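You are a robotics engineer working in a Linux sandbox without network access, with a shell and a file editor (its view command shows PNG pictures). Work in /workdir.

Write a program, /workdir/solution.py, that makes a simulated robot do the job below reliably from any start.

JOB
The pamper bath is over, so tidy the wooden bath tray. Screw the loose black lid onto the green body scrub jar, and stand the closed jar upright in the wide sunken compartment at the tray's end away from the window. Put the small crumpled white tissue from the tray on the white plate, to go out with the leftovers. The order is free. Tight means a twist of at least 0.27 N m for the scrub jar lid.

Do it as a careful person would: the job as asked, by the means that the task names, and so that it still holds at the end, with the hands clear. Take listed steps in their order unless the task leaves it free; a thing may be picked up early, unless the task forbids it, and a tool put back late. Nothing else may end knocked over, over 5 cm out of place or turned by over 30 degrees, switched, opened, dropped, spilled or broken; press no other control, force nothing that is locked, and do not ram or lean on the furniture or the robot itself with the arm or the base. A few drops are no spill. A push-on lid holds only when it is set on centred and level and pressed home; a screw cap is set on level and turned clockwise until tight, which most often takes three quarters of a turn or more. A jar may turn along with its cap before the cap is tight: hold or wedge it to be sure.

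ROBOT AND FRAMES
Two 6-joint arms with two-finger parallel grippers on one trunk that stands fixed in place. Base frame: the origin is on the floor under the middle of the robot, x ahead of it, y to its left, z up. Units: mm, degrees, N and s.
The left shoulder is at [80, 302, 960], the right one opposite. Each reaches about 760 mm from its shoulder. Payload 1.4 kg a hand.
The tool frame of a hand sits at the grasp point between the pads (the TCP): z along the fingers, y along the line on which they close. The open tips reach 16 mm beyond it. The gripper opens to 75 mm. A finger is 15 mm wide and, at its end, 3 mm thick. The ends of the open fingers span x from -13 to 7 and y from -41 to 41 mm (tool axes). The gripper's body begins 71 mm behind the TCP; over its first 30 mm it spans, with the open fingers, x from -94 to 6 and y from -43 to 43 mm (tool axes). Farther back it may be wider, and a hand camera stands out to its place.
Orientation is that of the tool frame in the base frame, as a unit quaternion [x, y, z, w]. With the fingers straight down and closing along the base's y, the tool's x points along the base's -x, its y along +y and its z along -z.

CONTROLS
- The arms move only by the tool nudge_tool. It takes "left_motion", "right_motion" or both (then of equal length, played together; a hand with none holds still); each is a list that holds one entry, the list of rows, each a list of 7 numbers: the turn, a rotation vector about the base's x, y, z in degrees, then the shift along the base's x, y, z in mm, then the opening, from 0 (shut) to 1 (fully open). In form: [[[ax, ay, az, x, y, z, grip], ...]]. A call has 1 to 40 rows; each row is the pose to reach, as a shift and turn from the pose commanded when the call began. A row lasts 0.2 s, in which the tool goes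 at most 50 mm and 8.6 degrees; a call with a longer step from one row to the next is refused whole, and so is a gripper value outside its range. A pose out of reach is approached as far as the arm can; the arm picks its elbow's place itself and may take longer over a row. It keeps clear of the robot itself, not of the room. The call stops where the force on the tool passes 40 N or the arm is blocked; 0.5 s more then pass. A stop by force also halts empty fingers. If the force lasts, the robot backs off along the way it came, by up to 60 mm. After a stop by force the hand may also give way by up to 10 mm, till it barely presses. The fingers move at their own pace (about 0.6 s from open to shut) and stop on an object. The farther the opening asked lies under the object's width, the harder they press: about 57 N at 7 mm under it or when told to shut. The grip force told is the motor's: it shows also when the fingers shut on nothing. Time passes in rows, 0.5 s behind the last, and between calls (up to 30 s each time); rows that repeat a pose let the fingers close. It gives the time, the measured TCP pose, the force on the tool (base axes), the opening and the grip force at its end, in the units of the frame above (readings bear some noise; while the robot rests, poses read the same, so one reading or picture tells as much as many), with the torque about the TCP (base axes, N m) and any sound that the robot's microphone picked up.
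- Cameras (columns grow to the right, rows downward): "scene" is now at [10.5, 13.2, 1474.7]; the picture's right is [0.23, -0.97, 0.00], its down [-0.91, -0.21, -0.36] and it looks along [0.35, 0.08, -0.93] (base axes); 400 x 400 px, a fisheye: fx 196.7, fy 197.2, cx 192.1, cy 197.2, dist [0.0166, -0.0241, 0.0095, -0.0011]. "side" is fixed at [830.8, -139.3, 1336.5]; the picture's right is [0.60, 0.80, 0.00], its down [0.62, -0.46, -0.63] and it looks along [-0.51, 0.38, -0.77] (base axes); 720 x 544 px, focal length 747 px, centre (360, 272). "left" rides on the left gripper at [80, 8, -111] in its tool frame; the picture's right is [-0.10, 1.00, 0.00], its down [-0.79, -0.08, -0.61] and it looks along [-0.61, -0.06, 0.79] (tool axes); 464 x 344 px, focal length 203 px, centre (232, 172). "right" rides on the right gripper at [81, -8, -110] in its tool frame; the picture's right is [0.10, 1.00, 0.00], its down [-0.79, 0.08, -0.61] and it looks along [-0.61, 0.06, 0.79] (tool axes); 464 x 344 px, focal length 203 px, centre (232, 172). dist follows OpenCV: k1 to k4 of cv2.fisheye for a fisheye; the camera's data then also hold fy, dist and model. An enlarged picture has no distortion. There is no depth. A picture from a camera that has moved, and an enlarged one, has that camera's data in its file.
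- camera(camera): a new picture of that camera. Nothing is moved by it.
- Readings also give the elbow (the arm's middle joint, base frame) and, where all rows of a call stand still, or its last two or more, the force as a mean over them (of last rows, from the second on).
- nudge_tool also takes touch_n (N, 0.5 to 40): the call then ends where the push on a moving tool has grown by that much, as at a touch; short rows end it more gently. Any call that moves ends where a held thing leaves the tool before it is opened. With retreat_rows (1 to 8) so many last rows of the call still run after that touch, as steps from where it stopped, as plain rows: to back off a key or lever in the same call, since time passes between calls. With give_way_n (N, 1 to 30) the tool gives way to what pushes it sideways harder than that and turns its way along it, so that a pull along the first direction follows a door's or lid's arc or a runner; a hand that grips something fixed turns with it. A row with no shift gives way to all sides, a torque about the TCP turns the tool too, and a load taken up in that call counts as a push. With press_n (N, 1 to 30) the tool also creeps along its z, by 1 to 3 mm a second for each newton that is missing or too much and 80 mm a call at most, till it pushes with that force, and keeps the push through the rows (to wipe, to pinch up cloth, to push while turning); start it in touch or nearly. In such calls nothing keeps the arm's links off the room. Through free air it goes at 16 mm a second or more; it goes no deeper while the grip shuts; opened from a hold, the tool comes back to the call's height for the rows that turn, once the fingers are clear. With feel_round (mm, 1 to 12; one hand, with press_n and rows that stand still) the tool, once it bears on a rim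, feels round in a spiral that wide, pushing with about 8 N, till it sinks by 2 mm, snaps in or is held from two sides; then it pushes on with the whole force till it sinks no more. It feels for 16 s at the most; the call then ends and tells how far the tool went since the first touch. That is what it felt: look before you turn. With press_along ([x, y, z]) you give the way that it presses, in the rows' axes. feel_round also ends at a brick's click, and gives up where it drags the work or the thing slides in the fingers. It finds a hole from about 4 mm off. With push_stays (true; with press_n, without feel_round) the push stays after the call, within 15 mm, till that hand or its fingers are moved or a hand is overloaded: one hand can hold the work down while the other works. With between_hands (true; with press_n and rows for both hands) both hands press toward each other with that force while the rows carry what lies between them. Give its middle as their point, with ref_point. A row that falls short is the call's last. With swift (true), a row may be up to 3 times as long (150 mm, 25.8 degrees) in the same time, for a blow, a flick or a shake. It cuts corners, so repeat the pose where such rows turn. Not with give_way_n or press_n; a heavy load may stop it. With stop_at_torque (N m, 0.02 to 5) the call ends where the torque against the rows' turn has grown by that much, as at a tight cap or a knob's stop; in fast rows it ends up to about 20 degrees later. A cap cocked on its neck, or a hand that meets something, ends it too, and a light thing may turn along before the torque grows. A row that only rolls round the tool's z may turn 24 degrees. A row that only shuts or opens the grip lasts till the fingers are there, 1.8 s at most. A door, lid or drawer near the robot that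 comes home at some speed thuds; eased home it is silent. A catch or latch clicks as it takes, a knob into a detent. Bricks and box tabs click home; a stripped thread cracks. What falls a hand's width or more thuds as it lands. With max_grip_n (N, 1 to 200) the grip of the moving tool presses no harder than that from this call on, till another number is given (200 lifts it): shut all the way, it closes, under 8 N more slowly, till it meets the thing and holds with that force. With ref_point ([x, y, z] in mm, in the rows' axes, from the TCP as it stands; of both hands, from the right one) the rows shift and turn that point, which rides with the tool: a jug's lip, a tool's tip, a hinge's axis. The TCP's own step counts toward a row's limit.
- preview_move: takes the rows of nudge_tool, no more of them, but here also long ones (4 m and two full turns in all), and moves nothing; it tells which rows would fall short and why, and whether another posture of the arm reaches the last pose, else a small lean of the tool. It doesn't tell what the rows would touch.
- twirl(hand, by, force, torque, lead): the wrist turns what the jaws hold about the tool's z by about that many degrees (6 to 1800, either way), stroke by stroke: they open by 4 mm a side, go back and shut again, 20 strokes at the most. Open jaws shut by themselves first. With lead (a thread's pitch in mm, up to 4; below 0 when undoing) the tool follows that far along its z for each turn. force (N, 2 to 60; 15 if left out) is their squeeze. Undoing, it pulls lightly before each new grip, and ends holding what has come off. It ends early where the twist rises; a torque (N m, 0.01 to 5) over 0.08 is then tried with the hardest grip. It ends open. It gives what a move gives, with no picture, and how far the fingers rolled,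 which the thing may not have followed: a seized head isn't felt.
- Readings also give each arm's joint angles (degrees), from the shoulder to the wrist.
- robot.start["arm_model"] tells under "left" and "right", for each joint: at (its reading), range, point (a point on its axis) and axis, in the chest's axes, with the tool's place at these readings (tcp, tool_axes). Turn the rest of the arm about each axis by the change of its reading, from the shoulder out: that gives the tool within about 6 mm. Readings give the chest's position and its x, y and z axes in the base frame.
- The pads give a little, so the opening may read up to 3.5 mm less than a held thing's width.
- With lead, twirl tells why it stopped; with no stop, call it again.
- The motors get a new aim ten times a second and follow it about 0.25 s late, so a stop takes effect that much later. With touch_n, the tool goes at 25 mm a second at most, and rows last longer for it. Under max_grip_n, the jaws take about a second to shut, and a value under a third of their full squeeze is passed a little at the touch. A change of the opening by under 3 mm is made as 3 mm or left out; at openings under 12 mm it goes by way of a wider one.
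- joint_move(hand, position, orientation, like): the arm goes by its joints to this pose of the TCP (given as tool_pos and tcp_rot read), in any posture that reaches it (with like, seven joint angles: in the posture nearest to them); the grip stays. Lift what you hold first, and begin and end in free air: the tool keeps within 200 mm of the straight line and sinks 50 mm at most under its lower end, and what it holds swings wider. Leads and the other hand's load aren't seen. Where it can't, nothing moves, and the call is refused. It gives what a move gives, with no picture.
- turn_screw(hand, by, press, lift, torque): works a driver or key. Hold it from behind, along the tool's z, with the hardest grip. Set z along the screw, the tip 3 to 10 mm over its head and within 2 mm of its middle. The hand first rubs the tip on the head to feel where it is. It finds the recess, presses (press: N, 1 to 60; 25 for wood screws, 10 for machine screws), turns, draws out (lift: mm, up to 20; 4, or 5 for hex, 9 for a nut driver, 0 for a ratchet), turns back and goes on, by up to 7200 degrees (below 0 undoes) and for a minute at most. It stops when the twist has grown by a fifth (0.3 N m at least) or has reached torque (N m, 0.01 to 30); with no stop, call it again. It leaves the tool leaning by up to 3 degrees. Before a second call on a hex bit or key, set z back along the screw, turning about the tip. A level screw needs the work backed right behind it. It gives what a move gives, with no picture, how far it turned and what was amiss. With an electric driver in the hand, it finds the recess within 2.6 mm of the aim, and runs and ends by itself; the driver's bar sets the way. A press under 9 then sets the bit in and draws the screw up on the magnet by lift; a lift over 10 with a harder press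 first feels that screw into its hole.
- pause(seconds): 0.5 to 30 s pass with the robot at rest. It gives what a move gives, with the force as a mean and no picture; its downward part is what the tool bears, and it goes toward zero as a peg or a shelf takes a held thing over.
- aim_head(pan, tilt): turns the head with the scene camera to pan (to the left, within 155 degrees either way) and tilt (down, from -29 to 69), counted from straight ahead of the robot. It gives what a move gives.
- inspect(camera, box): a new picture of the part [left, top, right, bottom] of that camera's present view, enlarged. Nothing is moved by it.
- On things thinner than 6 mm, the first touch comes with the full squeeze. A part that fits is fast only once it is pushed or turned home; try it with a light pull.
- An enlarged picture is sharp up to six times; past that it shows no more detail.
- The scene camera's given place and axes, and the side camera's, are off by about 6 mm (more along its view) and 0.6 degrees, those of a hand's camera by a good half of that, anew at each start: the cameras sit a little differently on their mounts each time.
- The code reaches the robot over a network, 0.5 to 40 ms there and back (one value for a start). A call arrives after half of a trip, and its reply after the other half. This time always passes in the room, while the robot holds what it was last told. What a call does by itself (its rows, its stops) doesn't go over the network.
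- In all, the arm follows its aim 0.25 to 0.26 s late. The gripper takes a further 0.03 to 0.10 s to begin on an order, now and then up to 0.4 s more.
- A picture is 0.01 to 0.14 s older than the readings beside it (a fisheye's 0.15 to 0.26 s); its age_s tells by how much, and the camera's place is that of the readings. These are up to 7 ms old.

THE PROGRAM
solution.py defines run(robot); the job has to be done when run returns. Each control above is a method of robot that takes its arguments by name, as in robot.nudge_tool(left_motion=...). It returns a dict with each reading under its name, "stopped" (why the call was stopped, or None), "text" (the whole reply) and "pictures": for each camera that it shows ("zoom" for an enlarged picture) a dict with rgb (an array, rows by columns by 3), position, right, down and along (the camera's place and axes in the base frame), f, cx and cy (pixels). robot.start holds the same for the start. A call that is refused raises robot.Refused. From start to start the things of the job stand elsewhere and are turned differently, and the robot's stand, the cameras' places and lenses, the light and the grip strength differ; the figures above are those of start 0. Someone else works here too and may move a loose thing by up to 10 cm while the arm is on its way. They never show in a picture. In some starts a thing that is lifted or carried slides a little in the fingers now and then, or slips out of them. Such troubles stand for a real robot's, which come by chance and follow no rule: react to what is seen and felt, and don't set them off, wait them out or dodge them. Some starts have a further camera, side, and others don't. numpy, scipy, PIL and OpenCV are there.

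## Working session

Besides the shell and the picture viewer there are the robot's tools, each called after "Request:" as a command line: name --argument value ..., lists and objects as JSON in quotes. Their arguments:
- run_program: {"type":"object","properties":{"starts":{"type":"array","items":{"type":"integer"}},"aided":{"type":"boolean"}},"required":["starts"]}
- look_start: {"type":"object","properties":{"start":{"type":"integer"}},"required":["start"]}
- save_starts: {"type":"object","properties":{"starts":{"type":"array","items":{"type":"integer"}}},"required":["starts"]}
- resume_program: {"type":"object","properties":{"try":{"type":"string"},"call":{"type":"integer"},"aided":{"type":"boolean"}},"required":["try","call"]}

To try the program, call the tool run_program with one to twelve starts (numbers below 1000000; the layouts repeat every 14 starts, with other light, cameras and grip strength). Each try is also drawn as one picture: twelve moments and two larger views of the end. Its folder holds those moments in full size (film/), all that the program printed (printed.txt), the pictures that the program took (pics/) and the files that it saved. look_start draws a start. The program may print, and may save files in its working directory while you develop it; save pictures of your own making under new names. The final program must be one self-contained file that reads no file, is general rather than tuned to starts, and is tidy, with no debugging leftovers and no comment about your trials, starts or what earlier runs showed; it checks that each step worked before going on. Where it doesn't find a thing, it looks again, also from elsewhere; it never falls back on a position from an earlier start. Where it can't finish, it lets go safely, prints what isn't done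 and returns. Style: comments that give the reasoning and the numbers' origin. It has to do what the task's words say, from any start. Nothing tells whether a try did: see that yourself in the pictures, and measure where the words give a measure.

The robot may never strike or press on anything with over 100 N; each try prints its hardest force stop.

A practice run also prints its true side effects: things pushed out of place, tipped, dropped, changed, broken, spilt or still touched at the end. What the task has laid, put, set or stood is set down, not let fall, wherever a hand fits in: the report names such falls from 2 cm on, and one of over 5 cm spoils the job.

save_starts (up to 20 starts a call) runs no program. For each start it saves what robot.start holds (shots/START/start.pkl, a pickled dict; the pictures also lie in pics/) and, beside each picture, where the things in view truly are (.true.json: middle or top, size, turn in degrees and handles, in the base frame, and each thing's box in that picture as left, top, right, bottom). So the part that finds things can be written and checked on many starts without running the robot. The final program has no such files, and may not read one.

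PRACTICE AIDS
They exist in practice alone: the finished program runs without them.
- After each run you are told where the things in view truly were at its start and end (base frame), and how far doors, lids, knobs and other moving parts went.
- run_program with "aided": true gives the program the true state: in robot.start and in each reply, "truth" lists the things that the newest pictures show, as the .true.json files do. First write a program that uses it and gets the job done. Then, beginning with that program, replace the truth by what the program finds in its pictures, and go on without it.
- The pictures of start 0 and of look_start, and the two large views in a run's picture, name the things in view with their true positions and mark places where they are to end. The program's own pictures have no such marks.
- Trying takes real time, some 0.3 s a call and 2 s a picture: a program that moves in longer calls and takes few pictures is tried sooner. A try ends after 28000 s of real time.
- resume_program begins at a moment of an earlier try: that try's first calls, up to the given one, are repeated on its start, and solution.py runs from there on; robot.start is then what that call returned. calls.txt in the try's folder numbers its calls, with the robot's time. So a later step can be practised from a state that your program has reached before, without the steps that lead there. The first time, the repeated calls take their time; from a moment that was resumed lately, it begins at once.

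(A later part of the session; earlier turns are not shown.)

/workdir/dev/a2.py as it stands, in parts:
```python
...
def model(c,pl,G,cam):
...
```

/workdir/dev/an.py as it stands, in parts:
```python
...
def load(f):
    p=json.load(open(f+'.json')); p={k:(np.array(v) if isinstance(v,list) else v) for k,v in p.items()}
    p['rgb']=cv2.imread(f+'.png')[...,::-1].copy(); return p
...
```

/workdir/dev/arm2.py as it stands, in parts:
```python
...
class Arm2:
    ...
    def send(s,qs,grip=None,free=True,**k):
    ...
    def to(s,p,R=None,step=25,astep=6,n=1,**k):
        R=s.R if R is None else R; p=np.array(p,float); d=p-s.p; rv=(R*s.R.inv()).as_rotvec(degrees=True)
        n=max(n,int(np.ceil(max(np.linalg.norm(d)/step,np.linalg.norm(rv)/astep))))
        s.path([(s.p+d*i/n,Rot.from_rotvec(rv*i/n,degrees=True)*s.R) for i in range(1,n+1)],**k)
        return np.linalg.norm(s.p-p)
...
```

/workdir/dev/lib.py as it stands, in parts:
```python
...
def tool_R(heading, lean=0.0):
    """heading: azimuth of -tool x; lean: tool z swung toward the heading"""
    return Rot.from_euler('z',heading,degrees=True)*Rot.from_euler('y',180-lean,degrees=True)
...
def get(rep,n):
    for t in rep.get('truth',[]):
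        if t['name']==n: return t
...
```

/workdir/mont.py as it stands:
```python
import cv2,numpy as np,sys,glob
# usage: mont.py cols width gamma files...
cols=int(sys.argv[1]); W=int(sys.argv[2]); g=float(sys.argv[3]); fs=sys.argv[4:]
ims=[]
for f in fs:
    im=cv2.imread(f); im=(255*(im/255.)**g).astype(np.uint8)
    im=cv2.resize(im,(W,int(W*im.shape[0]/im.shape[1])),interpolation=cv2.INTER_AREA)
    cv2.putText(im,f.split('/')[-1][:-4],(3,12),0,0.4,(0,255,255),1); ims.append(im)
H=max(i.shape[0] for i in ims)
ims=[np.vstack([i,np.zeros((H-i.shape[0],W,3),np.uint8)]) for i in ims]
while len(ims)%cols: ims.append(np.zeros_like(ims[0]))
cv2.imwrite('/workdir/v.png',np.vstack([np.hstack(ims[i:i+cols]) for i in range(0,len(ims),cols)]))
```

Request:
run_program --starts '[5,22]' --aided true

```text
start 5: the program ran to its end; ended at 33 s after 32 calls; force stops 0; side effects: none; picture: runs/022_start5/film.png
truly, at the start (base frame, mm): body scrub jar middle [466.0, 151.0, 629.0], turned 169.0 degrees; bath tray's end compartment top [438.0, 28.0, 570.0], turned -45.0 degrees; crumpled tissue middle [665.0, 365.0, 604.0], turned -15.0 degrees; snack plate middle [643.0, 202.0, 598.0], turned -45.0 degrees; scrub jar lid middle [552.0, 71.0, 595.0], turned -45.0 degrees; orange slice middle [722.0, 334.0, 733.0], turned -52.0 degrees; crumpled wrapper middle [631.0, 328.0, 599.0], turned -35.0 degrees; wine glass middle [733.0, 345.0, 697.0], turned -45.0 degrees; lime slice middle [733.0, 346.0, 721.0], turned -50.0 degrees; cheese slice middle [677.0, 165.0, 606.0], turned -33.0 degrees; chocolate bar middle [691.0, 235.0, 604.0], turned -56.0 degrees; cheese slice middle [675.0, 165.0, 602.0], turned -38.0 degrees
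truly, at the end (base frame, mm): body scrub jar middle [466.0, 151.0, 629.0], turned 169.0 degrees; bath tray's end compartment top [438.0, 28.0, 570.0], turned -45.0 degrees; crumpled tissue middle [665.0, 365.0, 604.0], turned -15.0 degrees; snack plate middle [643.0, 202.0, 598.0], turned -45.0 degrees; crumpled wrapper middle [631.0, 328.0, 599.0], turned -35.0 degrees; orange slice middle [722.0, 334.0, 733.0], turned -52.0 degrees; lime slice middle [733.0, 346.0, 721.0], turned -50.0 degrees; wine glass middle [733.0, 345.0, 697.0], turned -45.0 degrees; bath tray middle [660.0, 250.0, 580.0], turned -45.0 degrees; chocolate bar middle [691.0, 235.0, 604.0], turned -56.0 degrees; soap bar middle [822.0, 326.0, 610.0], turned -48.0 degrees; soap dish middle [822.0, 326.0, 593.0], turned -48.0 degrees; cheese slice middle [675.0, 165.0, 602.0], turned -38.0 degrees; cheese slice middle [677.0, 165.0, 606.0], turned -33.0 degrees; rolled flannel middle [844.0, 412.0, 612.0], its own corners [[780.0, 453.0, 623.0], [797.0, 464.0, 617.0], [819.0, 480.0, 590.0], [806.0, 472.0, 590.0]], 15% lying open; rolled hand towel middle [891.0, 485.0, 663.0], its own corners [[838.0, 579.0, 611.0], [850.0, 559.0, 612.0], [836.0, 522.0, 590.0], [837.0, 517.0, 589.0]], 7% lying open
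truly, parts that move: wire book rest turns from 0 (shut) to 35 (open) degrees: -0 at the start, -0 to -0 on the way, -0 at the end
   settle [12.7, 11.6]

start 22: the program ran to its end; ended at 32 s after 31 calls; force stops 0; side effects: none; picture: runs/022_start22/film.png
truly, at the start (base frame, mm): body scrub jar middle [456.0, 177.0, 629.0], turned 50.0 degrees; bath tray's end compartment top [403.0, 64.0, 570.0], turned -45.0 degrees; crumpled tissue middle [629.0, 400.0, 604.0], turned -15.0 degrees; snack plate middle [608.0, 238.0, 598.0], turned -45.0 degrees; orange slice middle [687.0, 369.0, 733.0], turned -52.0 degrees; scrub jar lid middle [516.0, 106.0, 595.0], turned -45.0 degrees; crumpled wrapper middle [595.0, 363.0, 599.0], turned -35.0 degrees; wine glass middle [697.0, 380.0, 697.0], turned -45.0 degrees; lime slice middle [698.0, 381.0, 721.0], turned -50.0 degrees; orange slice middle [708.0, 390.0, 722.0], turned -44.0 degrees; chocolate bar middle [656.0, 270.0, 604.0], turned -56.0 degrees; bath tray middle [625.0, 286.0, 580.0], turned -45.0 degrees; cheese slice middle [642.0, 200.0, 606.0], turned -33.0 degrees; cheese slice middle [640.0, 201.0, 602.0], turned -38.0 degrees
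truly, at the end (base frame, mm): body scrub jar middle [456.0, 177.0, 629.0], turned 50.0 degrees; bath tray's end compartment top [403.0, 64.0, 570.0], turned -45.0 degrees; crumpled tissue middle [629.0, 400.0, 604.0], turned -15.0 degrees; snack plate middle [608.0, 238.0, 598.0], turned -45.0 degrees; crumpled wrapper middle [595.0, 363.0, 599.0], turned -35.0 degrees; orange slice middle [687.0, 369.0, 733.0], turned -52.0 degrees; lime slice middle [698.0, 381.0, 721.0], turned -50.0 degrees; wine glass middle [697.0, 380.0, 697.0], turned -45.0 degrees; orange slice middle [708.0, 390.0, 722.0], turned -44.0 degrees; bath tray middle [625.0, 286.0, 580.0], turned -45.0 degrees; chocolate bar middle [656.0, 270.0, 604.0], turned -56.0 degrees; soap bar middle [787.0, 361.0, 610.0], turned -48.0 degrees; soap dish middle [787.0, 361.0, 593.0], turned -48.0 degrees; cheese slice middle [640.0, 201.0, 602.0], turned -38.0 degrees; cheese slice middle [642.0, 200.0, 606.0], turned -33.0 degrees; rolled flannel middle [809.0, 447.0, 612.0], its own corners [[745.0, 489.0, 623.0], [762.0, 499.0, 617.0], [784.0, 515.0, 590.0], [771.0, 508.0, 590.0]], 15% lying open
truly, parts that move: wire book rest turns from 0 (shut) to 35 (open) degrees: -0 at the start, -0 to -0 on the way, -0 at the end
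   settle [0.9]
```

```bash
cd /workdir; python3 mont.py 5 400 0.5 $(ls runs/022_start5/pics/*.png | tail -15)
```

```text
(no output)
```

View /workdir/v.png

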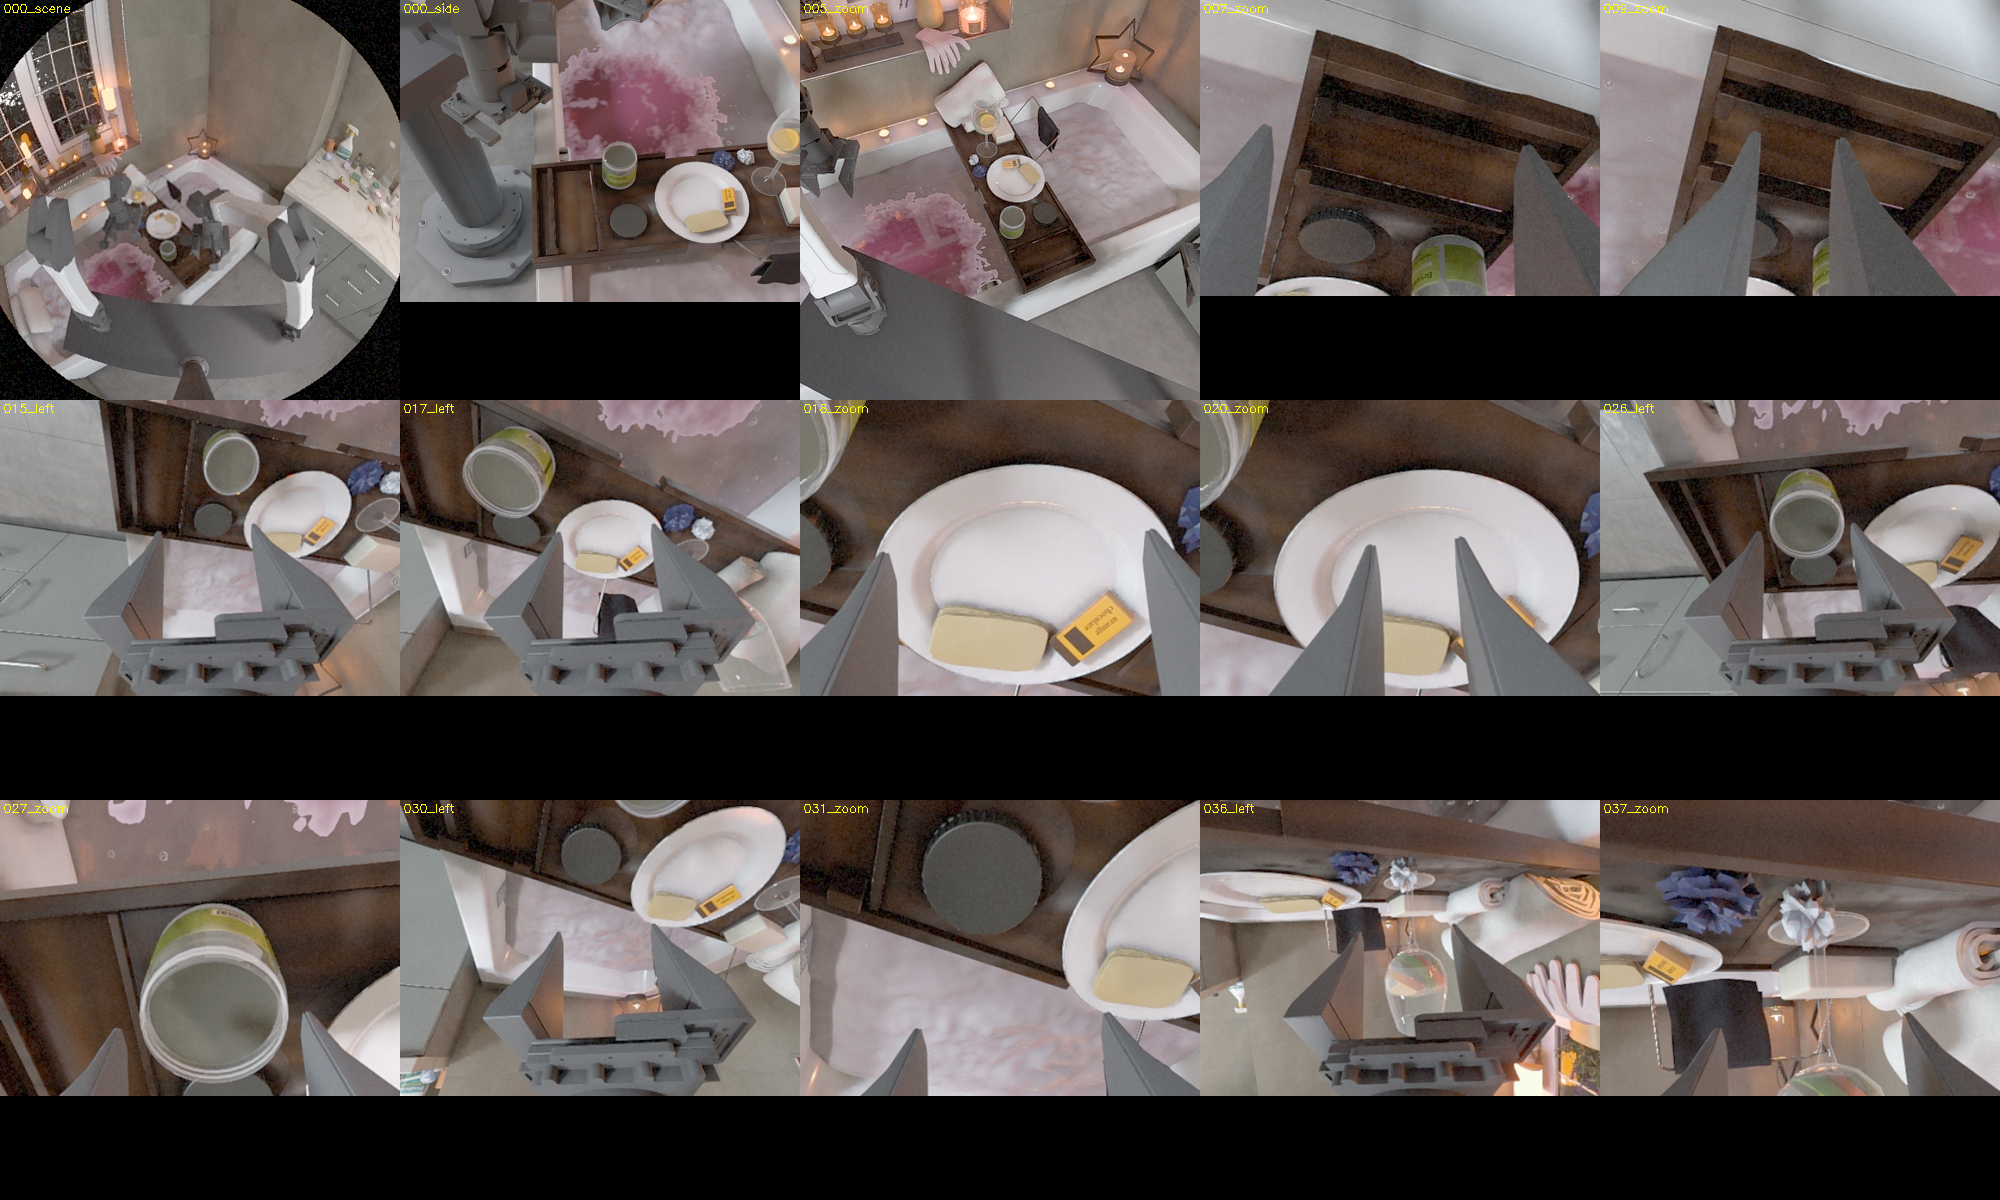

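```bash
cd /workdir; python3 - <<'E'
import pickle,numpy as np
s,log=pickle.load(open('runs/022_start5/log.pkl','rb'))
for k in('rtip','rtip2','tip','tip2','jar'):
    r=log[k][0]; h='right' if k[0]=='r' else 'left'
    print(k,r[h+'_tool_pos'],r[h+'_tcp_rot'],r[h+'_joint angles'],r[h+'_ft_force'],log[k][1][-1]['position'],log[k][1][-1].get('age_s'))
print(log['jar'][0]['text'][:600]); print(log['wide'].keys(), {k:v for k,v in log['wide'].items() if k!='rgb'})
print({k:v for k,v in s['pictures']['scene'].items() if k!='rgb'}); print(log['head'].keys())
E
cat runs/022_start5/calls.txt | sed -n 18,28p
```

```text
rtip [360.4, -162.5, 788.3] [-0.493, 0.861, 0.064, 0.11] [24.6, 24.1, 0.0, 121.6, 22.3, 81.6, -34.1] [0.2, -1.6, 0.8] [ 313.6 -257.6  875.8] 0.024
rtip2 [361.6, -161.1, 788.4] [-0.493, 0.86, 0.064, 0.113] [24.7, 24.1, 0.0, 121.5, 22.0, 81.6, -34.1] [-2.3, -1.2, 0.3] [ 314.7 -256.6  875.3] 0.046
tip [513.9, 238.7, 733.9] [0.132, 0.989, -0.005, 0.067] [8.2, 59.0, 0.0, 72.8, 40.5, 89.5, -7.0] [5.4, -1.4, -0.5] [423.3 271.3 832.3] 0.035
tip2 [512.3, 239.2, 731.7] [0.132, 0.989, -0.006, 0.065] [8.1, 59.1, 0.0, 73.1, 40.3, 89.4, -7.0] [-3.4, 0.4, 1.3] [422.1 271.5 830.4] 0.024
jar [461.4, 153.0, 701.5] [0.382, 0.924, 0.0, -0.009] [22.4, 64.3, 0.0, 71.3, 45.4, 90.0, -22.6] [8.9, -2.6, -4.3] [410.6 215.5 813.3] 0.024
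time_s: 24.8
left_tool_pos: [461.4, 153.0, 701.5]
left_tcp_rot: [0.382, 0.924, 0.0, -0.009]
left_ft_force: [8.9, -2.6, -4.3]
left_ft_torque: [-0.03, 0.07, -0.07]
left_grip_width: 75.1
left_grip_force: 0.1
left_joint angles: [22.4, 64.3, 0.0, 71.3, 45.4, 90.0, -22.6]
left_elbow: [299.0, 202.0, 1074.1]
right_tool_pos: [331.0, -298.8, 849.8]
right_tcp_rot: [-0.175, 0.985, 0.002, 0.002]
right_ft_force: [0.4, -0.4, -2.0]
right_ft_torque: [0.04, -0.04, 0.01]
right_grip_width: 75.1
right_grip_force: 0.2
right_joint angles: [2.9, 15.8, 0.0, 117.3, 46.7, 89.7, -17.3]
right_elbow: [151.9, -295.1, 1213.9
dict_keys(['position', 'right', 'down', 'along', 'f', 'cx', 'cy', 'age_s', 'rgb']) {'position': array([  19.6,   26.6, 1485.7]), 'right': array([ 0.3754, -0.9269,  0.    ]), 'down': array([-0.7949, -0.322 , -0.5142]), 'along': array([ 0.4766,  0.193 , -0.8577]), 'f': 323.1, 'cx': 192.8, 'cy': 205.2, 'age_s': 0.251}
{'position': array([  36.6,    4.5, 1500.6]), 'right': array([ 0.0538, -0.9986,  0.    ]), 'down': array([-0.7417, -0.04  , -0.6695]), 'along': array([ 0.6685,  0.036 , -0.7428]), 'f': 196.7, 'cx': 192.1, 'cy': 197.2, 'fy': 197.2, 'dist': array([ 0.0166, -0.0241,  0.0095, -0.0011]), 'model': 'fisheye', 'age_s': 0.249}
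dict_keys(['stopped', 'text', 'time_s', 'left_tool_pos', 'left_tcp_rot', 'left_ft_force', 'left_ft_torque', 'left_grip_width', 'left_grip_force', 'left_joint angles', 'left_elbow', 'right_tool_pos', 'right_tcp_rot', 'right_ft_force', 'right_ft_torque', 'right_grip_width', 'right_grip_force', 'right_joint angles', 'right_elbow', 'chest position', 'chest axes', 'head pan, tilt', 'truth', 'pictures'])
18 21.5 s nudge_tool
19 23.4 s nudge_tool
20 24.1 s nudge_tool
21 24.8 s nudge_tool
22 24.8 s camera
23 24.8 s inspect
24 25.7 s nudge_tool
25 27.6 s nudge_tool
26 27.6 s camera
27 27.7 s inspect
28 29.2 s nudge_tool
```

```bash
cd /workdir; cat > dev/e17.py <<'E'
def run(robot):
    np.set_printoptions(precision=2)
    s=robot.start; m=s['arm_model']; Rr=Arm2(robot,'right',m,s); L=Arm2(robot,'left',m,s)
    Rr.to([330,-300,850],tool_R(20,0)); L.to([450,120,760],tool_R(-30,12),hold=2)
    c0=L.cmd.copy(); out=[]
    def ramp(d,n):
        a=L.cmd; w=(1-np.cos(np.linspace(0,np.pi,n+1)[1:]))/2
        L.send([a+d*x for x in w],free=False); q1=L.q; L.last=robot.pause(seconds=0.6); q2=L.q
        return L.cmd-q2,q2-q1
    sg=np.array([1,1,1,1,1,1.])
    for n in (8,3):
      ramp(-sg*2,n); ramp(sg*2,n)
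      a,ca=ramp(sg*2,n); b,cb=ramp(-sg*4,n); a2,_=ramp(sg*4,n); b2,_=ramp(-sg*2,n)
      print(n,'play',(a-b)/2,(a2-b2)/2,'bias',(a+b)/2,'creep',ca,cb)
    q=L.q
    for i in range(7):
        ramp(sg*0.25,2); print('   ',L.q-q,end=''); q=L.q
        if i%2: print()
E
./mk e17
```

```text
(no output)
```

Request:
run_program --starts '[5,22,7]'

```text
start 5: the program ran to its end; ended at 52 s after 40 calls; force stops 0; side effects: none; picture: runs/023_start5/film.png
truly, at the start (base frame, mm): body scrub jar middle [466.0, 151.0, 629.0], turned 169.0 degrees; bath tray's end compartment top [438.0, 28.0, 570.0], turned -45.0 degrees; crumpled tissue middle [665.0, 365.0, 604.0], turned -15.0 degrees; snack plate middle [643.0, 202.0, 598.0], turned -45.0 degrees; scrub jar lid middle [552.0, 71.0, 595.0], turned -45.0 degrees; orange slice middle [722.0, 334.0, 733.0], turned -52.0 degrees; crumpled wrapper middle [631.0, 328.0, 599.0], turned -35.0 degrees; wine glass middle [733.0, 345.0, 697.0], turned -45.0 degrees; lime slice middle [733.0, 346.0, 721.0], turned -50.0 degrees; cheese slice middle [677.0, 165.0, 606.0], turned -33.0 degrees; chocolate bar middle [691.0, 235.0, 604.0], turned -56.0 degrees; cheese slice middle [675.0, 165.0, 602.0], turned -38.0 degrees
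truly, at the end (base frame, mm): body scrub jar middle [466.0, 151.0, 629.0], turned 169.0 degrees; bath tray's end compartment top [438.0, 28.0, 570.0], turned -45.0 degrees; crumpled tissue middle [665.0, 365.0, 604.0], turned -15.0 degrees; snack plate middle [643.0, 202.0, 598.0], turned -45.0 degrees; scrub jar lid middle [552.0, 71.0, 595.0], turned -45.0 degrees; cheese slice middle [677.0, 165.0, 606.0], turned -33.0 degrees; cheese slice middle [675.0, 165.0, 602.0], turned -38.0 degrees; chocolate bar middle [691.0, 235.0, 604.0], turned -56.0 degrees; crumpled wrapper middle [631.0, 328.0, 599.0], turned -35.0 degrees; bath tray middle [660.0, 250.0, 580.0], turned -45.0 degrees; orange slice middle [722.0, 334.0, 733.0], turned -52.0 degrees; wine glass middle [733.0, 345.0, 697.0], turned -45.0 degrees; lime slice middle [733.0, 346.0, 721.0], turned -50.0 degrees; make-up cloth middle [849.0, 162.0, 647.0], its own corners [[813.0, 120.0, 594.0], [895.0, 201.0, 603.0], [883.0, 199.0, 591.0], [797.0, 122.0, 597.0]], 12% lying open; wire book rest middle [852.0, 198.0, 667.0], turned to -0.0 degrees (shut 0.0, open 35.0)
truly, parts that move: wire book rest turns from 0 (shut) to 35 (open) degrees: -0 at the start, -0 to -0 on the way, -0 at the end
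8 play [ 0.37  0.84 -0.01  0.44  0.54  0.25] [0.14 0.95 0.09 0.4  0.36 0.28] bias [ 0.01 -0.11 -0.31  0.16 -0.01  0.04] creep [ 0.01 -0.    0.03 -0.03  0.    0.01] [ 0.04 -0.08  0.12 -0.14  0.15  0.13]
3 play [0.18 0.71 0.37 0.07 0.5  0.36] [0.04 0.76 0.42 0.13 0.24 0.01] bias [-0.09 -0.37  0.84 -0.61  0.02  0.01] creep [-0.    0.1  -0.13  0.14 -0.02 -0.  ] [-0.01  0.01 -0.03  0.01  0.01  0.1 ]
    [ 0.19 -0.09  0.01 -0.16  0.06  0.04]    [ 0.15 -0.07  0.37 -0.05  0.12  0.39]
    [ 0.06  0.1  -0.13  0.51  0.03 -0.05]    [0.34 0.01 0.18 0.07 0.23 0.21]
    [ 0.4  -0.03  0.61  0.06  0.44  0.73]    [ 0.14  0.13 -0.13  0.84  0.08  0.05]
    [ 0.21  0.07  0.37 -0.03  0.29  0.08]

start 22: the program ran to its end; ended at 54 s after 40 calls; force stops 0; side effects: none; picture: runs/023_start22/film.png
truly, at the start (base frame, mm): body scrub jar middle [456.0, 177.0, 629.0], turned 50.0 degrees; bath tray's end compartment top [403.0, 64.0, 570.0], turned -45.0 degrees; crumpled tissue middle [629.0, 400.0, 604.0], turned -15.0 degrees; snack plate middle [608.0, 238.0, 598.0], turned -45.0 degrees; orange slice middle [687.0, 369.0, 733.0], turned -52.0 degrees; scrub jar lid middle [516.0, 106.0, 595.0], turned -45.0 degrees; crumpled wrapper middle [595.0, 363.0, 599.0], turned -35.0 degrees; wine glass middle [697.0, 380.0, 697.0], turned -45.0 degrees; lime slice middle [698.0, 381.0, 721.0], turned -50.0 degrees; orange slice middle [708.0, 390.0, 722.0], turned -44.0 degrees; chocolate bar middle [656.0, 270.0, 604.0], turned -56.0 degrees; bath tray middle [625.0, 286.0, 580.0], turned -45.0 degrees; cheese slice middle [642.0, 200.0, 606.0], turned -33.0 degrees; cheese slice middle [640.0, 201.0, 602.0], turned -38.0 degrees
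truly, at the end (base frame, mm): body scrub jar middle [456.0, 177.0, 629.0], turned 50.0 degrees; bath tray's end compartment top [403.0, 64.0, 570.0], turned -45.0 degrees; crumpled tissue middle [629.0, 400.0, 604.0], turned -15.0 degrees; snack plate middle [608.0, 238.0, 598.0], turned -45.0 degrees; scrub jar lid middle [516.0, 106.0, 595.0], turned -45.0 degrees; cheese slice middle [642.0, 200.0, 606.0], turned -33.0 degrees; cheese slice middle [640.0, 201.0, 602.0], turned -38.0 degrees; chocolate bar middle [656.0, 270.0, 604.0], turned -56.0 degrees; bath tray middle [625.0, 286.0, 580.0], turned -45.0 degrees; crumpled wrapper middle [595.0, 363.0, 599.0], turned -35.0 degrees; orange slice middle [687.0, 369.0, 733.0], turned -52.0 degrees; wine glass middle [697.0, 380.0, 697.0], turned -45.0 degrees; lime slice middle [698.0, 381.0, 721.0], turned -50.0 degrees; orange slice middle [708.0, 390.0, 722.0], turned -44.0 degrees; make-up cloth middle [814.0, 197.0, 647.0], its own corners [[778.0, 156.0, 594.0], [860.0, 237.0, 603.0], [848.0, 234.0, 591.0], [762.0, 157.0, 597.0]], 12% lying open; wire book rest middle [817.0, 233.0, 667.0], turned to -0.0 degrees (shut 0.0, open 35.0)
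truly, parts that move: wire book rest turns from 0 (shut) to 35 (open) degrees: -0 at the start, -0 to -0 on the way, -0 at the end
8 play [0.17 0.76 0.2  0.14 0.27 0.36] [0.13 0.74 0.23 0.15 0.18 0.22] bias [-0.01 -0.1  -0.11  0.1  -0.14  0.01] creep [ 0.01  0.02 -0.01 -0.01  0.    0.01] [ 0.   -0.02  0.04 -0.03  0.02  0.11]
3 play [0.08 0.72 0.31 0.18 0.19 0.35] [0.28 0.9  0.27 0.21 0.4  0.52] bias [-0.03 -0.06 -0.29  0.12 -0.07  0.03] creep [ 0.04  0.09 -0.09  0.13  0.09  0.04] [-0.02  0.02 -0.11  0.1  -0.   -0.01]
    [ 0.12 -0.02 -0.3   0.32  0.01  0.01]    [ 0.14  0.1   0.3  -0.04  0.08  0.14]
    [ 0.1  -0.04  0.41 -0.12  0.08 -0.02]    [ 0.28  0.03 -0.04  0.76  0.26  0.28]
    [ 0.23 -0.05  0.41 -0.12  0.11  0.33]    [ 0.16  0.16 -0.1   0.79  0.09  0.07]
    [0.18 0.08 0.29 0.04 0.29 0.06]

start 7: the program ran to its end; ended at 55 s after 40 calls; force stops 0; side effects: none; picture: runs/023_start7/film.png
truly, at the start (base frame, mm): body scrub jar middle [402.0, 207.0, 629.0], turned -143.0 degrees; bath tray's end compartment top [368.0, 99.0, 570.0], turned -45.0 degrees; crumpled tissue middle [594.0, 436.0, 604.0], turned -15.0 degrees; snack plate middle [573.0, 273.0, 598.0], turned -45.0 degrees; orange slice middle [651.0, 404.0, 733.0], turned -52.0 degrees; crumpled wrapper middle [560.0, 399.0, 599.0], turned -35.0 degrees; wine glass middle [662.0, 416.0, 697.0], turned -45.0 degrees; lime slice middle [662.0, 416.0, 721.0], turned -50.0 degrees; scrub jar lid middle [481.0, 141.0, 595.0], turned -45.0 degrees; chocolate bar middle [621.0, 306.0, 604.0], turned -56.0 degrees; bath tray middle [590.0, 321.0, 580.0], turned -45.0 degrees; cheese slice middle [606.0, 235.0, 606.0], turned -33.0 degrees; cheese slice middle [605.0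, 236.0, 602.0], turned -38.0 degrees
truly, at the end (base frame, mm): body scrub jar middle [402.0, 207.0, 629.0], turned -143.0 degrees; bath tray's end compartment top [368.0, 99.0, 570.0], turned -45.0 degrees; crumpled tissue middle [594.0, 436.0, 604.0], turned -15.0 degrees; snack plate middle [573.0, 273.0, 598.0], turned -45.0 degrees; scrub jar lid middle [481.0, 141.0, 595.0], turned -45.0 degrees; cheese slice middle [606.0, 235.0, 606.0], turned -33.0 degrees; cheese slice middle [605.0, 236.0, 602.0], turned -38.0 degrees; chocolate bar middle [621.0, 306.0, 604.0], turned -56.0 degrees; bath tray middle [590.0, 321.0, 580.0], turned -45.0 degrees; crumpled wrapper middle [560.0, 399.0, 599.0], turned -35.0 degrees; orange slice middle [651.0, 404.0, 733.0], turned -52.0 degrees; wine glass middle [662.0, 416.0, 697.0], turned -45.0 degrees; lime slice middle [662.0, 416.0, 721.0], turned -50.0 degrees; make-up cloth middle [779.0, 233.0, 647.0], its own corners [[742.0, 191.0, 594.0], [825.0, 272.0, 603.0], [813.0, 270.0, 591.0], [727.0, 193.0, 597.0]], 12% lying open; wire book rest middle [781.0, 269.0, 667.0], turned to -0.0 degrees (shut 0.0, open 35.0); soap bar middle [752.0, 397.0, 610.0], turned -48.0 degrees
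truly, parts that move: wire book rest turns from 0 (shut) to 35 (open) degrees: -0 at the start, -0 to -0 on the way, -0 at the end
8 play [0.15 0.85 0.23 0.27 0.28 0.29] [0.22 0.57 0.46 0.11 0.36 0.22] bias [ 0.01 -0.11 -0.03 -0.17  0.08  0.18] creep [ 0.01 -0.    0.03 -0.03  0.    0.01] [-0.    0.01 -0.04  0.03 -0.   -0.  ]
3 play [0.24 0.82 0.11 0.3  0.39 0.49] [0.26 0.76 0.41 0.33 0.37 0.51] bias [-0.02 -0.03 -0.08 -0.09 -0.03 -0.07] creep [ 0.04  0.05 -0.09  0.17  0.09  0.04] [ 0.03  0.04 -0.13  0.11  0.12  0.01]
    [ 0.12 -0.36  0.21 -0.55  0.02 -0.02]    [ 0.15 -0.05  0.29  0.35  0.03  0.04]
    [ 0.29  0.11 -0.07  0.46  0.17  0.05]    [0.17 0.09 0.34 0.63 0.06 0.08]
    [ 0.17 -0.04  0.44  0.09  0.19  0.51]    [0.37 0.04 0.17 0.22 0.42 0.12]
    [0.23 0.02 0.07 0.27 0.07 0.11]
```

```bash
cd /workdir
mkdir -p src; cat > src/10_head.py <<'E'
"""Tidy the bath tray: close the scrub jar, stand it in the end compartment, put the tissue on the plate."""
import cv2
import numpy as np
from scipy.optimize import least_squares
from scipy.spatial.transform import Rotation

UP = np.array([0.0, 0.0, 1.0])


class Trouble(Exception):
    """A step did not work out."""


def level(heading):
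    """Horizontal unit vector at this azimuth."""
    return np.array([np.cos(np.radians(heading)), np.sin(np.radians(heading)), 0.0])


def azimuth(vector):
    return np.degrees(np.arctan2(vector[1], vector[0]))


def turn(vector):
    """Rotation by a rotation vector in degrees."""
    return Rotation.from_rotvec(vector, degrees=True)


def attitude(heading, lean):
    """Tool orientation with its camera facing `heading` and the fingers swung `lean` from straight down that way."""
    return turn(heading * UP) * turn([0, 180 - lean, 0])


def at_height(point, z):
    return np.array([point[0], point[1], z], float)

E
cat > src/20_arm.py <<'E'

# ---------------------------------------------------------------- arms

JOINTS = [0, 1, 3, 4, 5, 6]                       # the model's third joint is fixed
STIFFNESS = np.radians([80, 80, 80, 10, 10, 10])  # N m per degree that a joint lies off its command
PLAY = np.array([0.18, 0.75, 0.27, 0.25, 0.3, 0.3])  # degrees by which friction makes a moving joint trail


class Chain:
    """Kinematics of one arm, from the robot's own model."""

    def __init__(self, model, chest):
        self.at = np.array(model["at"])[JOINTS]
        self.limits = np.array(model["range"])[JOINTS]
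        self.points = np.array(model["point"])[JOINTS] + chest
        axes = np.array(model["axis"])[JOINTS]
        self.axes = axes / np.linalg.norm(axes, axis=1)[:, None]
        self.tcp = np.array(model["tcp"]) + chest
        self.tool = Rotation.from_matrix(np.array(model["tool_axes"]).T)

    def forward(self, joints):
        """Tool position, orientation and Jacobian (per radian, in metres)."""
        rot, shift, points, axes = np.eye(3), np.zeros(3), [], []
        for point, axis, angle in zip(self.points, self.axes, np.radians(joints - self.at)):
            points.append(rot @ point + shift)
            axes.append(rot @ axis)
            step = cv2.Rodrigues(axis * angle)[0]
            shift = shift + rot @ (point - step @ point)
            rot = rot @ step
        tcp = rot @ self.tcp + shift
        jacobian = np.hstack([np.cross(axes, tcp - np.array(points)) / 1000, axes]).T
        return tcp, Rotation.from_matrix(rot) * self.tool, jacobian

    def inverse(self, position, orientation, near):
        """The joints closest to `near` that reach the pose, or None."""
        joints = np.array(near, float)
        for _ in range(50):
            tcp, rot, jacobian = self.forward(joints)
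            error = np.r_[(position - tcp) / 1000, (orientation * rot.inv()).as_rotvec()]
            if np.linalg.norm(error) < 1e-5:
                return joints
            step = np.linalg.solve(jacobian.T @ jacobian + 1e-6 * np.eye(6), jacobian.T @ error)
            joints += np.clip(np.degrees(step), -12, 12)
        return None

    def margin(self, joints):
        """Degrees left to the nearest joint limit."""
        if joints is None:
            return -np.inf
        return min((joints - self.limits[:, 0]).min(), (self.limits[:, 1] - joints).min())


def eased(steps):
    """Fractions of a way, at most 1 / steps apart, that start and end softly: the arm overshoots a sudden stop."""
    count = int(np.ceil(steps)) + 3
    speed = np.minimum(1, np.minimum(np.arange(count) + 0.5, count - np.arange(count) - 0.5) / 3)
    return np.cumsum(speed) / speed.sum()


class Arm:
    """One arm, steered in true coordinates.

    Its readings are off by some millimetres and degrees, which the hand's camera measures (`skew`, `offset`).
    Its joints trail their command by friction and load, so the command is led by just that much.
    """

    def __init__(self, robot, side):
        self.robot, self.side, self.reply = robot, side, robot.start
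        self.chain = Chain(robot.start["arm_model"][side], np.array(robot.start["chest position"]))
        self.skew, self.offset = Rotation.identity(), np.zeros(3)
        self.mount = np.zeros(3)      # how far the camera sits off its stated place, in tool axes
        self.opening = 1.0
        self.command = self.joints()
        self.bias = np.zeros(6)       # steady lag of the joints, as under a carried weight
        self.push = np.zeros(3)       # force that the tool is made to exert

    def read(self, name):
        return np.array(self.reply[f"{self.side}_{name}"])

    @property
    def position(self):
        return self.read("tool_pos") + self.offset

    @property
    def orientation(self):
        return self.skew * Rotation.from_quat(self.read("tcp_rot"))

    @property
    def heading(self):
        return azimuth(self.orientation.apply([0, 1, 0])) - 90

    def to_world(self, point):
        return self.position + self.orientation.apply(point)

    def to_tool(self, point):
        return self.orientation.inv().apply(point - self.position)

    def joints(self):
        # The pose is read more finely than the joint angles are.
        angles = self.read("joint angles")[JOINTS]
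        exact = self.chain.inverse(self.read("tool_pos"), Rotation.from_quat(self.read("tcp_rot")), angles)
        return angles if exact is None else exact

    def solve(self, position, orientation, near=None):
        near = self.joints() if near is None else near
        return self.chain.inverse(position - self.offset, self.skew.inv() * orientation, near)

    def bend(self, joints, force):
        """Degrees by which the joints give way when the tool exerts this force."""
        return self.chain.forward(joints)[2][:3].T @ force / STIFFNESS

    def send(self, commands, **options):
        """Play joint commands as rows; a stop leaves the command where the force reading says it is."""
        for first in range(0, len(commands), 40):
            origin, frame, _ = self.chain.forward(self.command)
            rows = []
            for joints in commands[first:first + 40]:
                position, orientation, _ = self.chain.forward(joints)
                rotation = (orientation * frame.inv()).as_rotvec(degrees=True)
                rows.append([float(x) for x in (*rotation, *(position - origin), self.opening)])
            self.reply = self.robot.nudge_tool(**{f"{self.side}_motion": [rows]}, **options)
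            self.command = joints
            if self.reply["stopped"]:
                now = self.joints()
                wrench = np.r_[self.read("ft_force"), self.read("ft_torque")]
                self.command = now - self.chain.forward(now)[2].T @ wrench / STIFFNESS
                self.bias, self.push = np.zeros(6), np.zeros(3)
                raise Trouble(f"the {self.side} arm was stopped: {self.reply['stopped']}")

    def follow(self, poses, push=0.0, touching=False):
        """Pass through the poses, one a row, while the downward push fades over to `push` newtons."""
        joints = self.joints()
        lag = self.command - joints - self.bias - self.bend(joints, self.push)
        play = np.clip(lag, -PLAY, PLAY)
        excess, commands, travel = lag - play, [], np.zeros(6)
        for i, (position, orientation) in enumerate(poses):
            ahead = self.solve(position, orientation, joints)
            if self.chain.margin(ahead) < 0.5 or np.abs(ahead - joints).max() > 25:
                raise Trouble(f"the {self.side} arm does not reach {position.round()}")
            step, joints = ahead - joints, ahead
            # The lead swings over quickly when a joint reverses; `travel` is its way since then.
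            play = np.clip(play + 8 * step, -PLAY, PLAY)
            travel = np.where(step * travel < 0, 0, travel) + step
            share = min(1.0, (i + 1) / min(len(poses), 5))
            force = self.push + (-push * UP - self.push) * share
            commands.append(joints + self.bias + play + excess * (1 - share) + self.bend(joints, force))
        self.push = -push * UP
        self.send(commands + commands[-1:])
        if not push and not touching:
            # Only joints that were really sliding tell their steady lag; the others may just be stuck.
            miss = joints - self.joints()
            self.bias = np.clip(self.bias + miss * np.where(np.abs(travel) > 0.3, 0.6, 0.3), -2.5, 2.5)

    def go(self, position, orientation=None, speed=30.0, **options):
        """Go straight to a pose, at up to `speed` mm a row."""
        start, frame = self.position, self.orientation
        way = np.asarray(position) - start
        swing = np.zeros(3) if orientation is None else (orientation * frame.inv()).as_rotvec(degrees=True)
        steps = max(np.linalg.norm(way) / speed, np.linalg.norm(swing) / 6.5)
        self.follow([(start + way * s, turn(swing * s) * frame) for s in eased(steps)], **options)

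    def settle(self, position, orientation=None, within=1.5, speed=8.0, tries=4):
        """Go to a pose in free air and correct until the reading agrees; returns what error is left."""
        orientation = self.orientation if orientation is None else orientation
        for _ in range(tries):
            self.go(position, orientation, speed)
            if np.linalg.norm(self.position - position) < within:
                break
        return np.linalg.norm(self.position - position)

    def jaws(self, opening, **options):
        self.opening = opening
        self.send([self.command] * 2, **options)

    def rest(self):
        self.reply = self.robot.pause(seconds=0.5)

E
cat > dev/e18.py <<'E'
import pickle
np.set_printoptions(precision=1,suppress=True,linewidth=160)
S2=np.sqrt(.5)
def run(robot):
    s=robot.start; Rr=Arm(robot,'right'); L=Arm(robot,'left'); log={}
    T={t['name']:t for t in s['truth']}; o=np.array(T["bath tray's end compartment"]['top'])-[368,99,570]; k=round(o[0]/35.36); o=np.array([35.36*k,-35.36*k,0])
    tr=lambda u,v,z: np.array([589.8+S2*(u+v),320.8+S2*(v-u),z])+o
    def shot(tag,A,*boxes):
        ps=[robot.camera(camera=A.side)['pictures'][A.side] if b is None else robot.inspect(camera=A.side,box=list(b))['pictures']['zoom'] for b in boxes]
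        log[tag]=({k:v for k,v in A.reply.items() if k!='pictures'},ps)
    def st(A,p,R):
        es=[]
        for i in range(3):
            A.go(p,R,10); es.append(np.linalg.norm(A.position-p))
            if es[-1]<1.2: break
        print(np.array(es),end=' ')
    Z=(116,20,348,192); TB=(150,90,314,212)
    Rr.go([330,-300,850],attitude(20,0)); L.go([260,520,880],attitude(20,0))
    r=robot.aim_head(pan=22,tilt=59)
    log['wide']=robot.inspect(camera='scene',box=[120,120,270,270])['pictures']['zoom']
    Rr.opening=0.6; Rr.go(tr(20,-300,740)-level(60)*170,attitude(60,10)); shot('rtip',Rr,None,TB); Rr.opening=1; Rr.go([330,-300,850],attitude(20,0))
    L.go(tr(-10,-240,800),attitude(-30,0)); shot('over',L,None)
    L.opening=0.6; L.go(tr(10,-60,720)-level(-15)*110,attitude(-15,8)); shot('tip',L,None,TB); L.opening=1
    jar=np.array(T['body scrub jar']['centre']); jar[2]=0
    L.go(jar+[0,0,735],attitude(-45,5)); st(L,jar+[0,0,708],attitude(-45,5)); shot('jar',L,None,Z)
    L.go(jar+[0,0,750]); st(L,tr(10,-313,715),attitude(-45,5)); shot('comp',L,None)
    L.go(tr(0,-313,730),attitude(50,12)); st(L,tr(10,-313,700),attitude(65,12)); shot('comp2',L,None)
    R=attitude(10,22 if k==2 else 12); L.go(tr(50,-290,720),R); st(L,tr(55,-240,700),R); shot('lid',L,None,Z)
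    L.go(tr(30,-300,700),attitude(-30,8)); L.opening=0; L.go(tr(30,-312,600)); L.reply=robot.nudge_tool(left_motion=[[[0,0,0,0,0,0,0]]*15],press_n=3,press_along=[0,0,-1]); print('touch',L.position,L.read('ft_force')); shot('touch',L,None)
    L.command=L.joints(); L.go(tr(30,-312,720)); L.go(tr(-30,-240,780));  L.opening=1
    ts=np.array(T['crumpled tissue']['centre'])
    L.go(at_height(ts,760)-level(-10)*190,attitude(-10,10)); shot('tissue0',L,None,Z)
    R=attitude(-20,56); L.go(ts-R.apply([0,0,170])+[0,0,40],R); st(L,ts-R.apply([0,0,60])+[0,0,15],R); shot('tissue',L,None,Z)
    pickle.dump((s,log),open('log.pkl','wb'))
E
cat src/10_head.py src/20_arm.py dev/e18.py > solution.py
```

```text
(no output)
```

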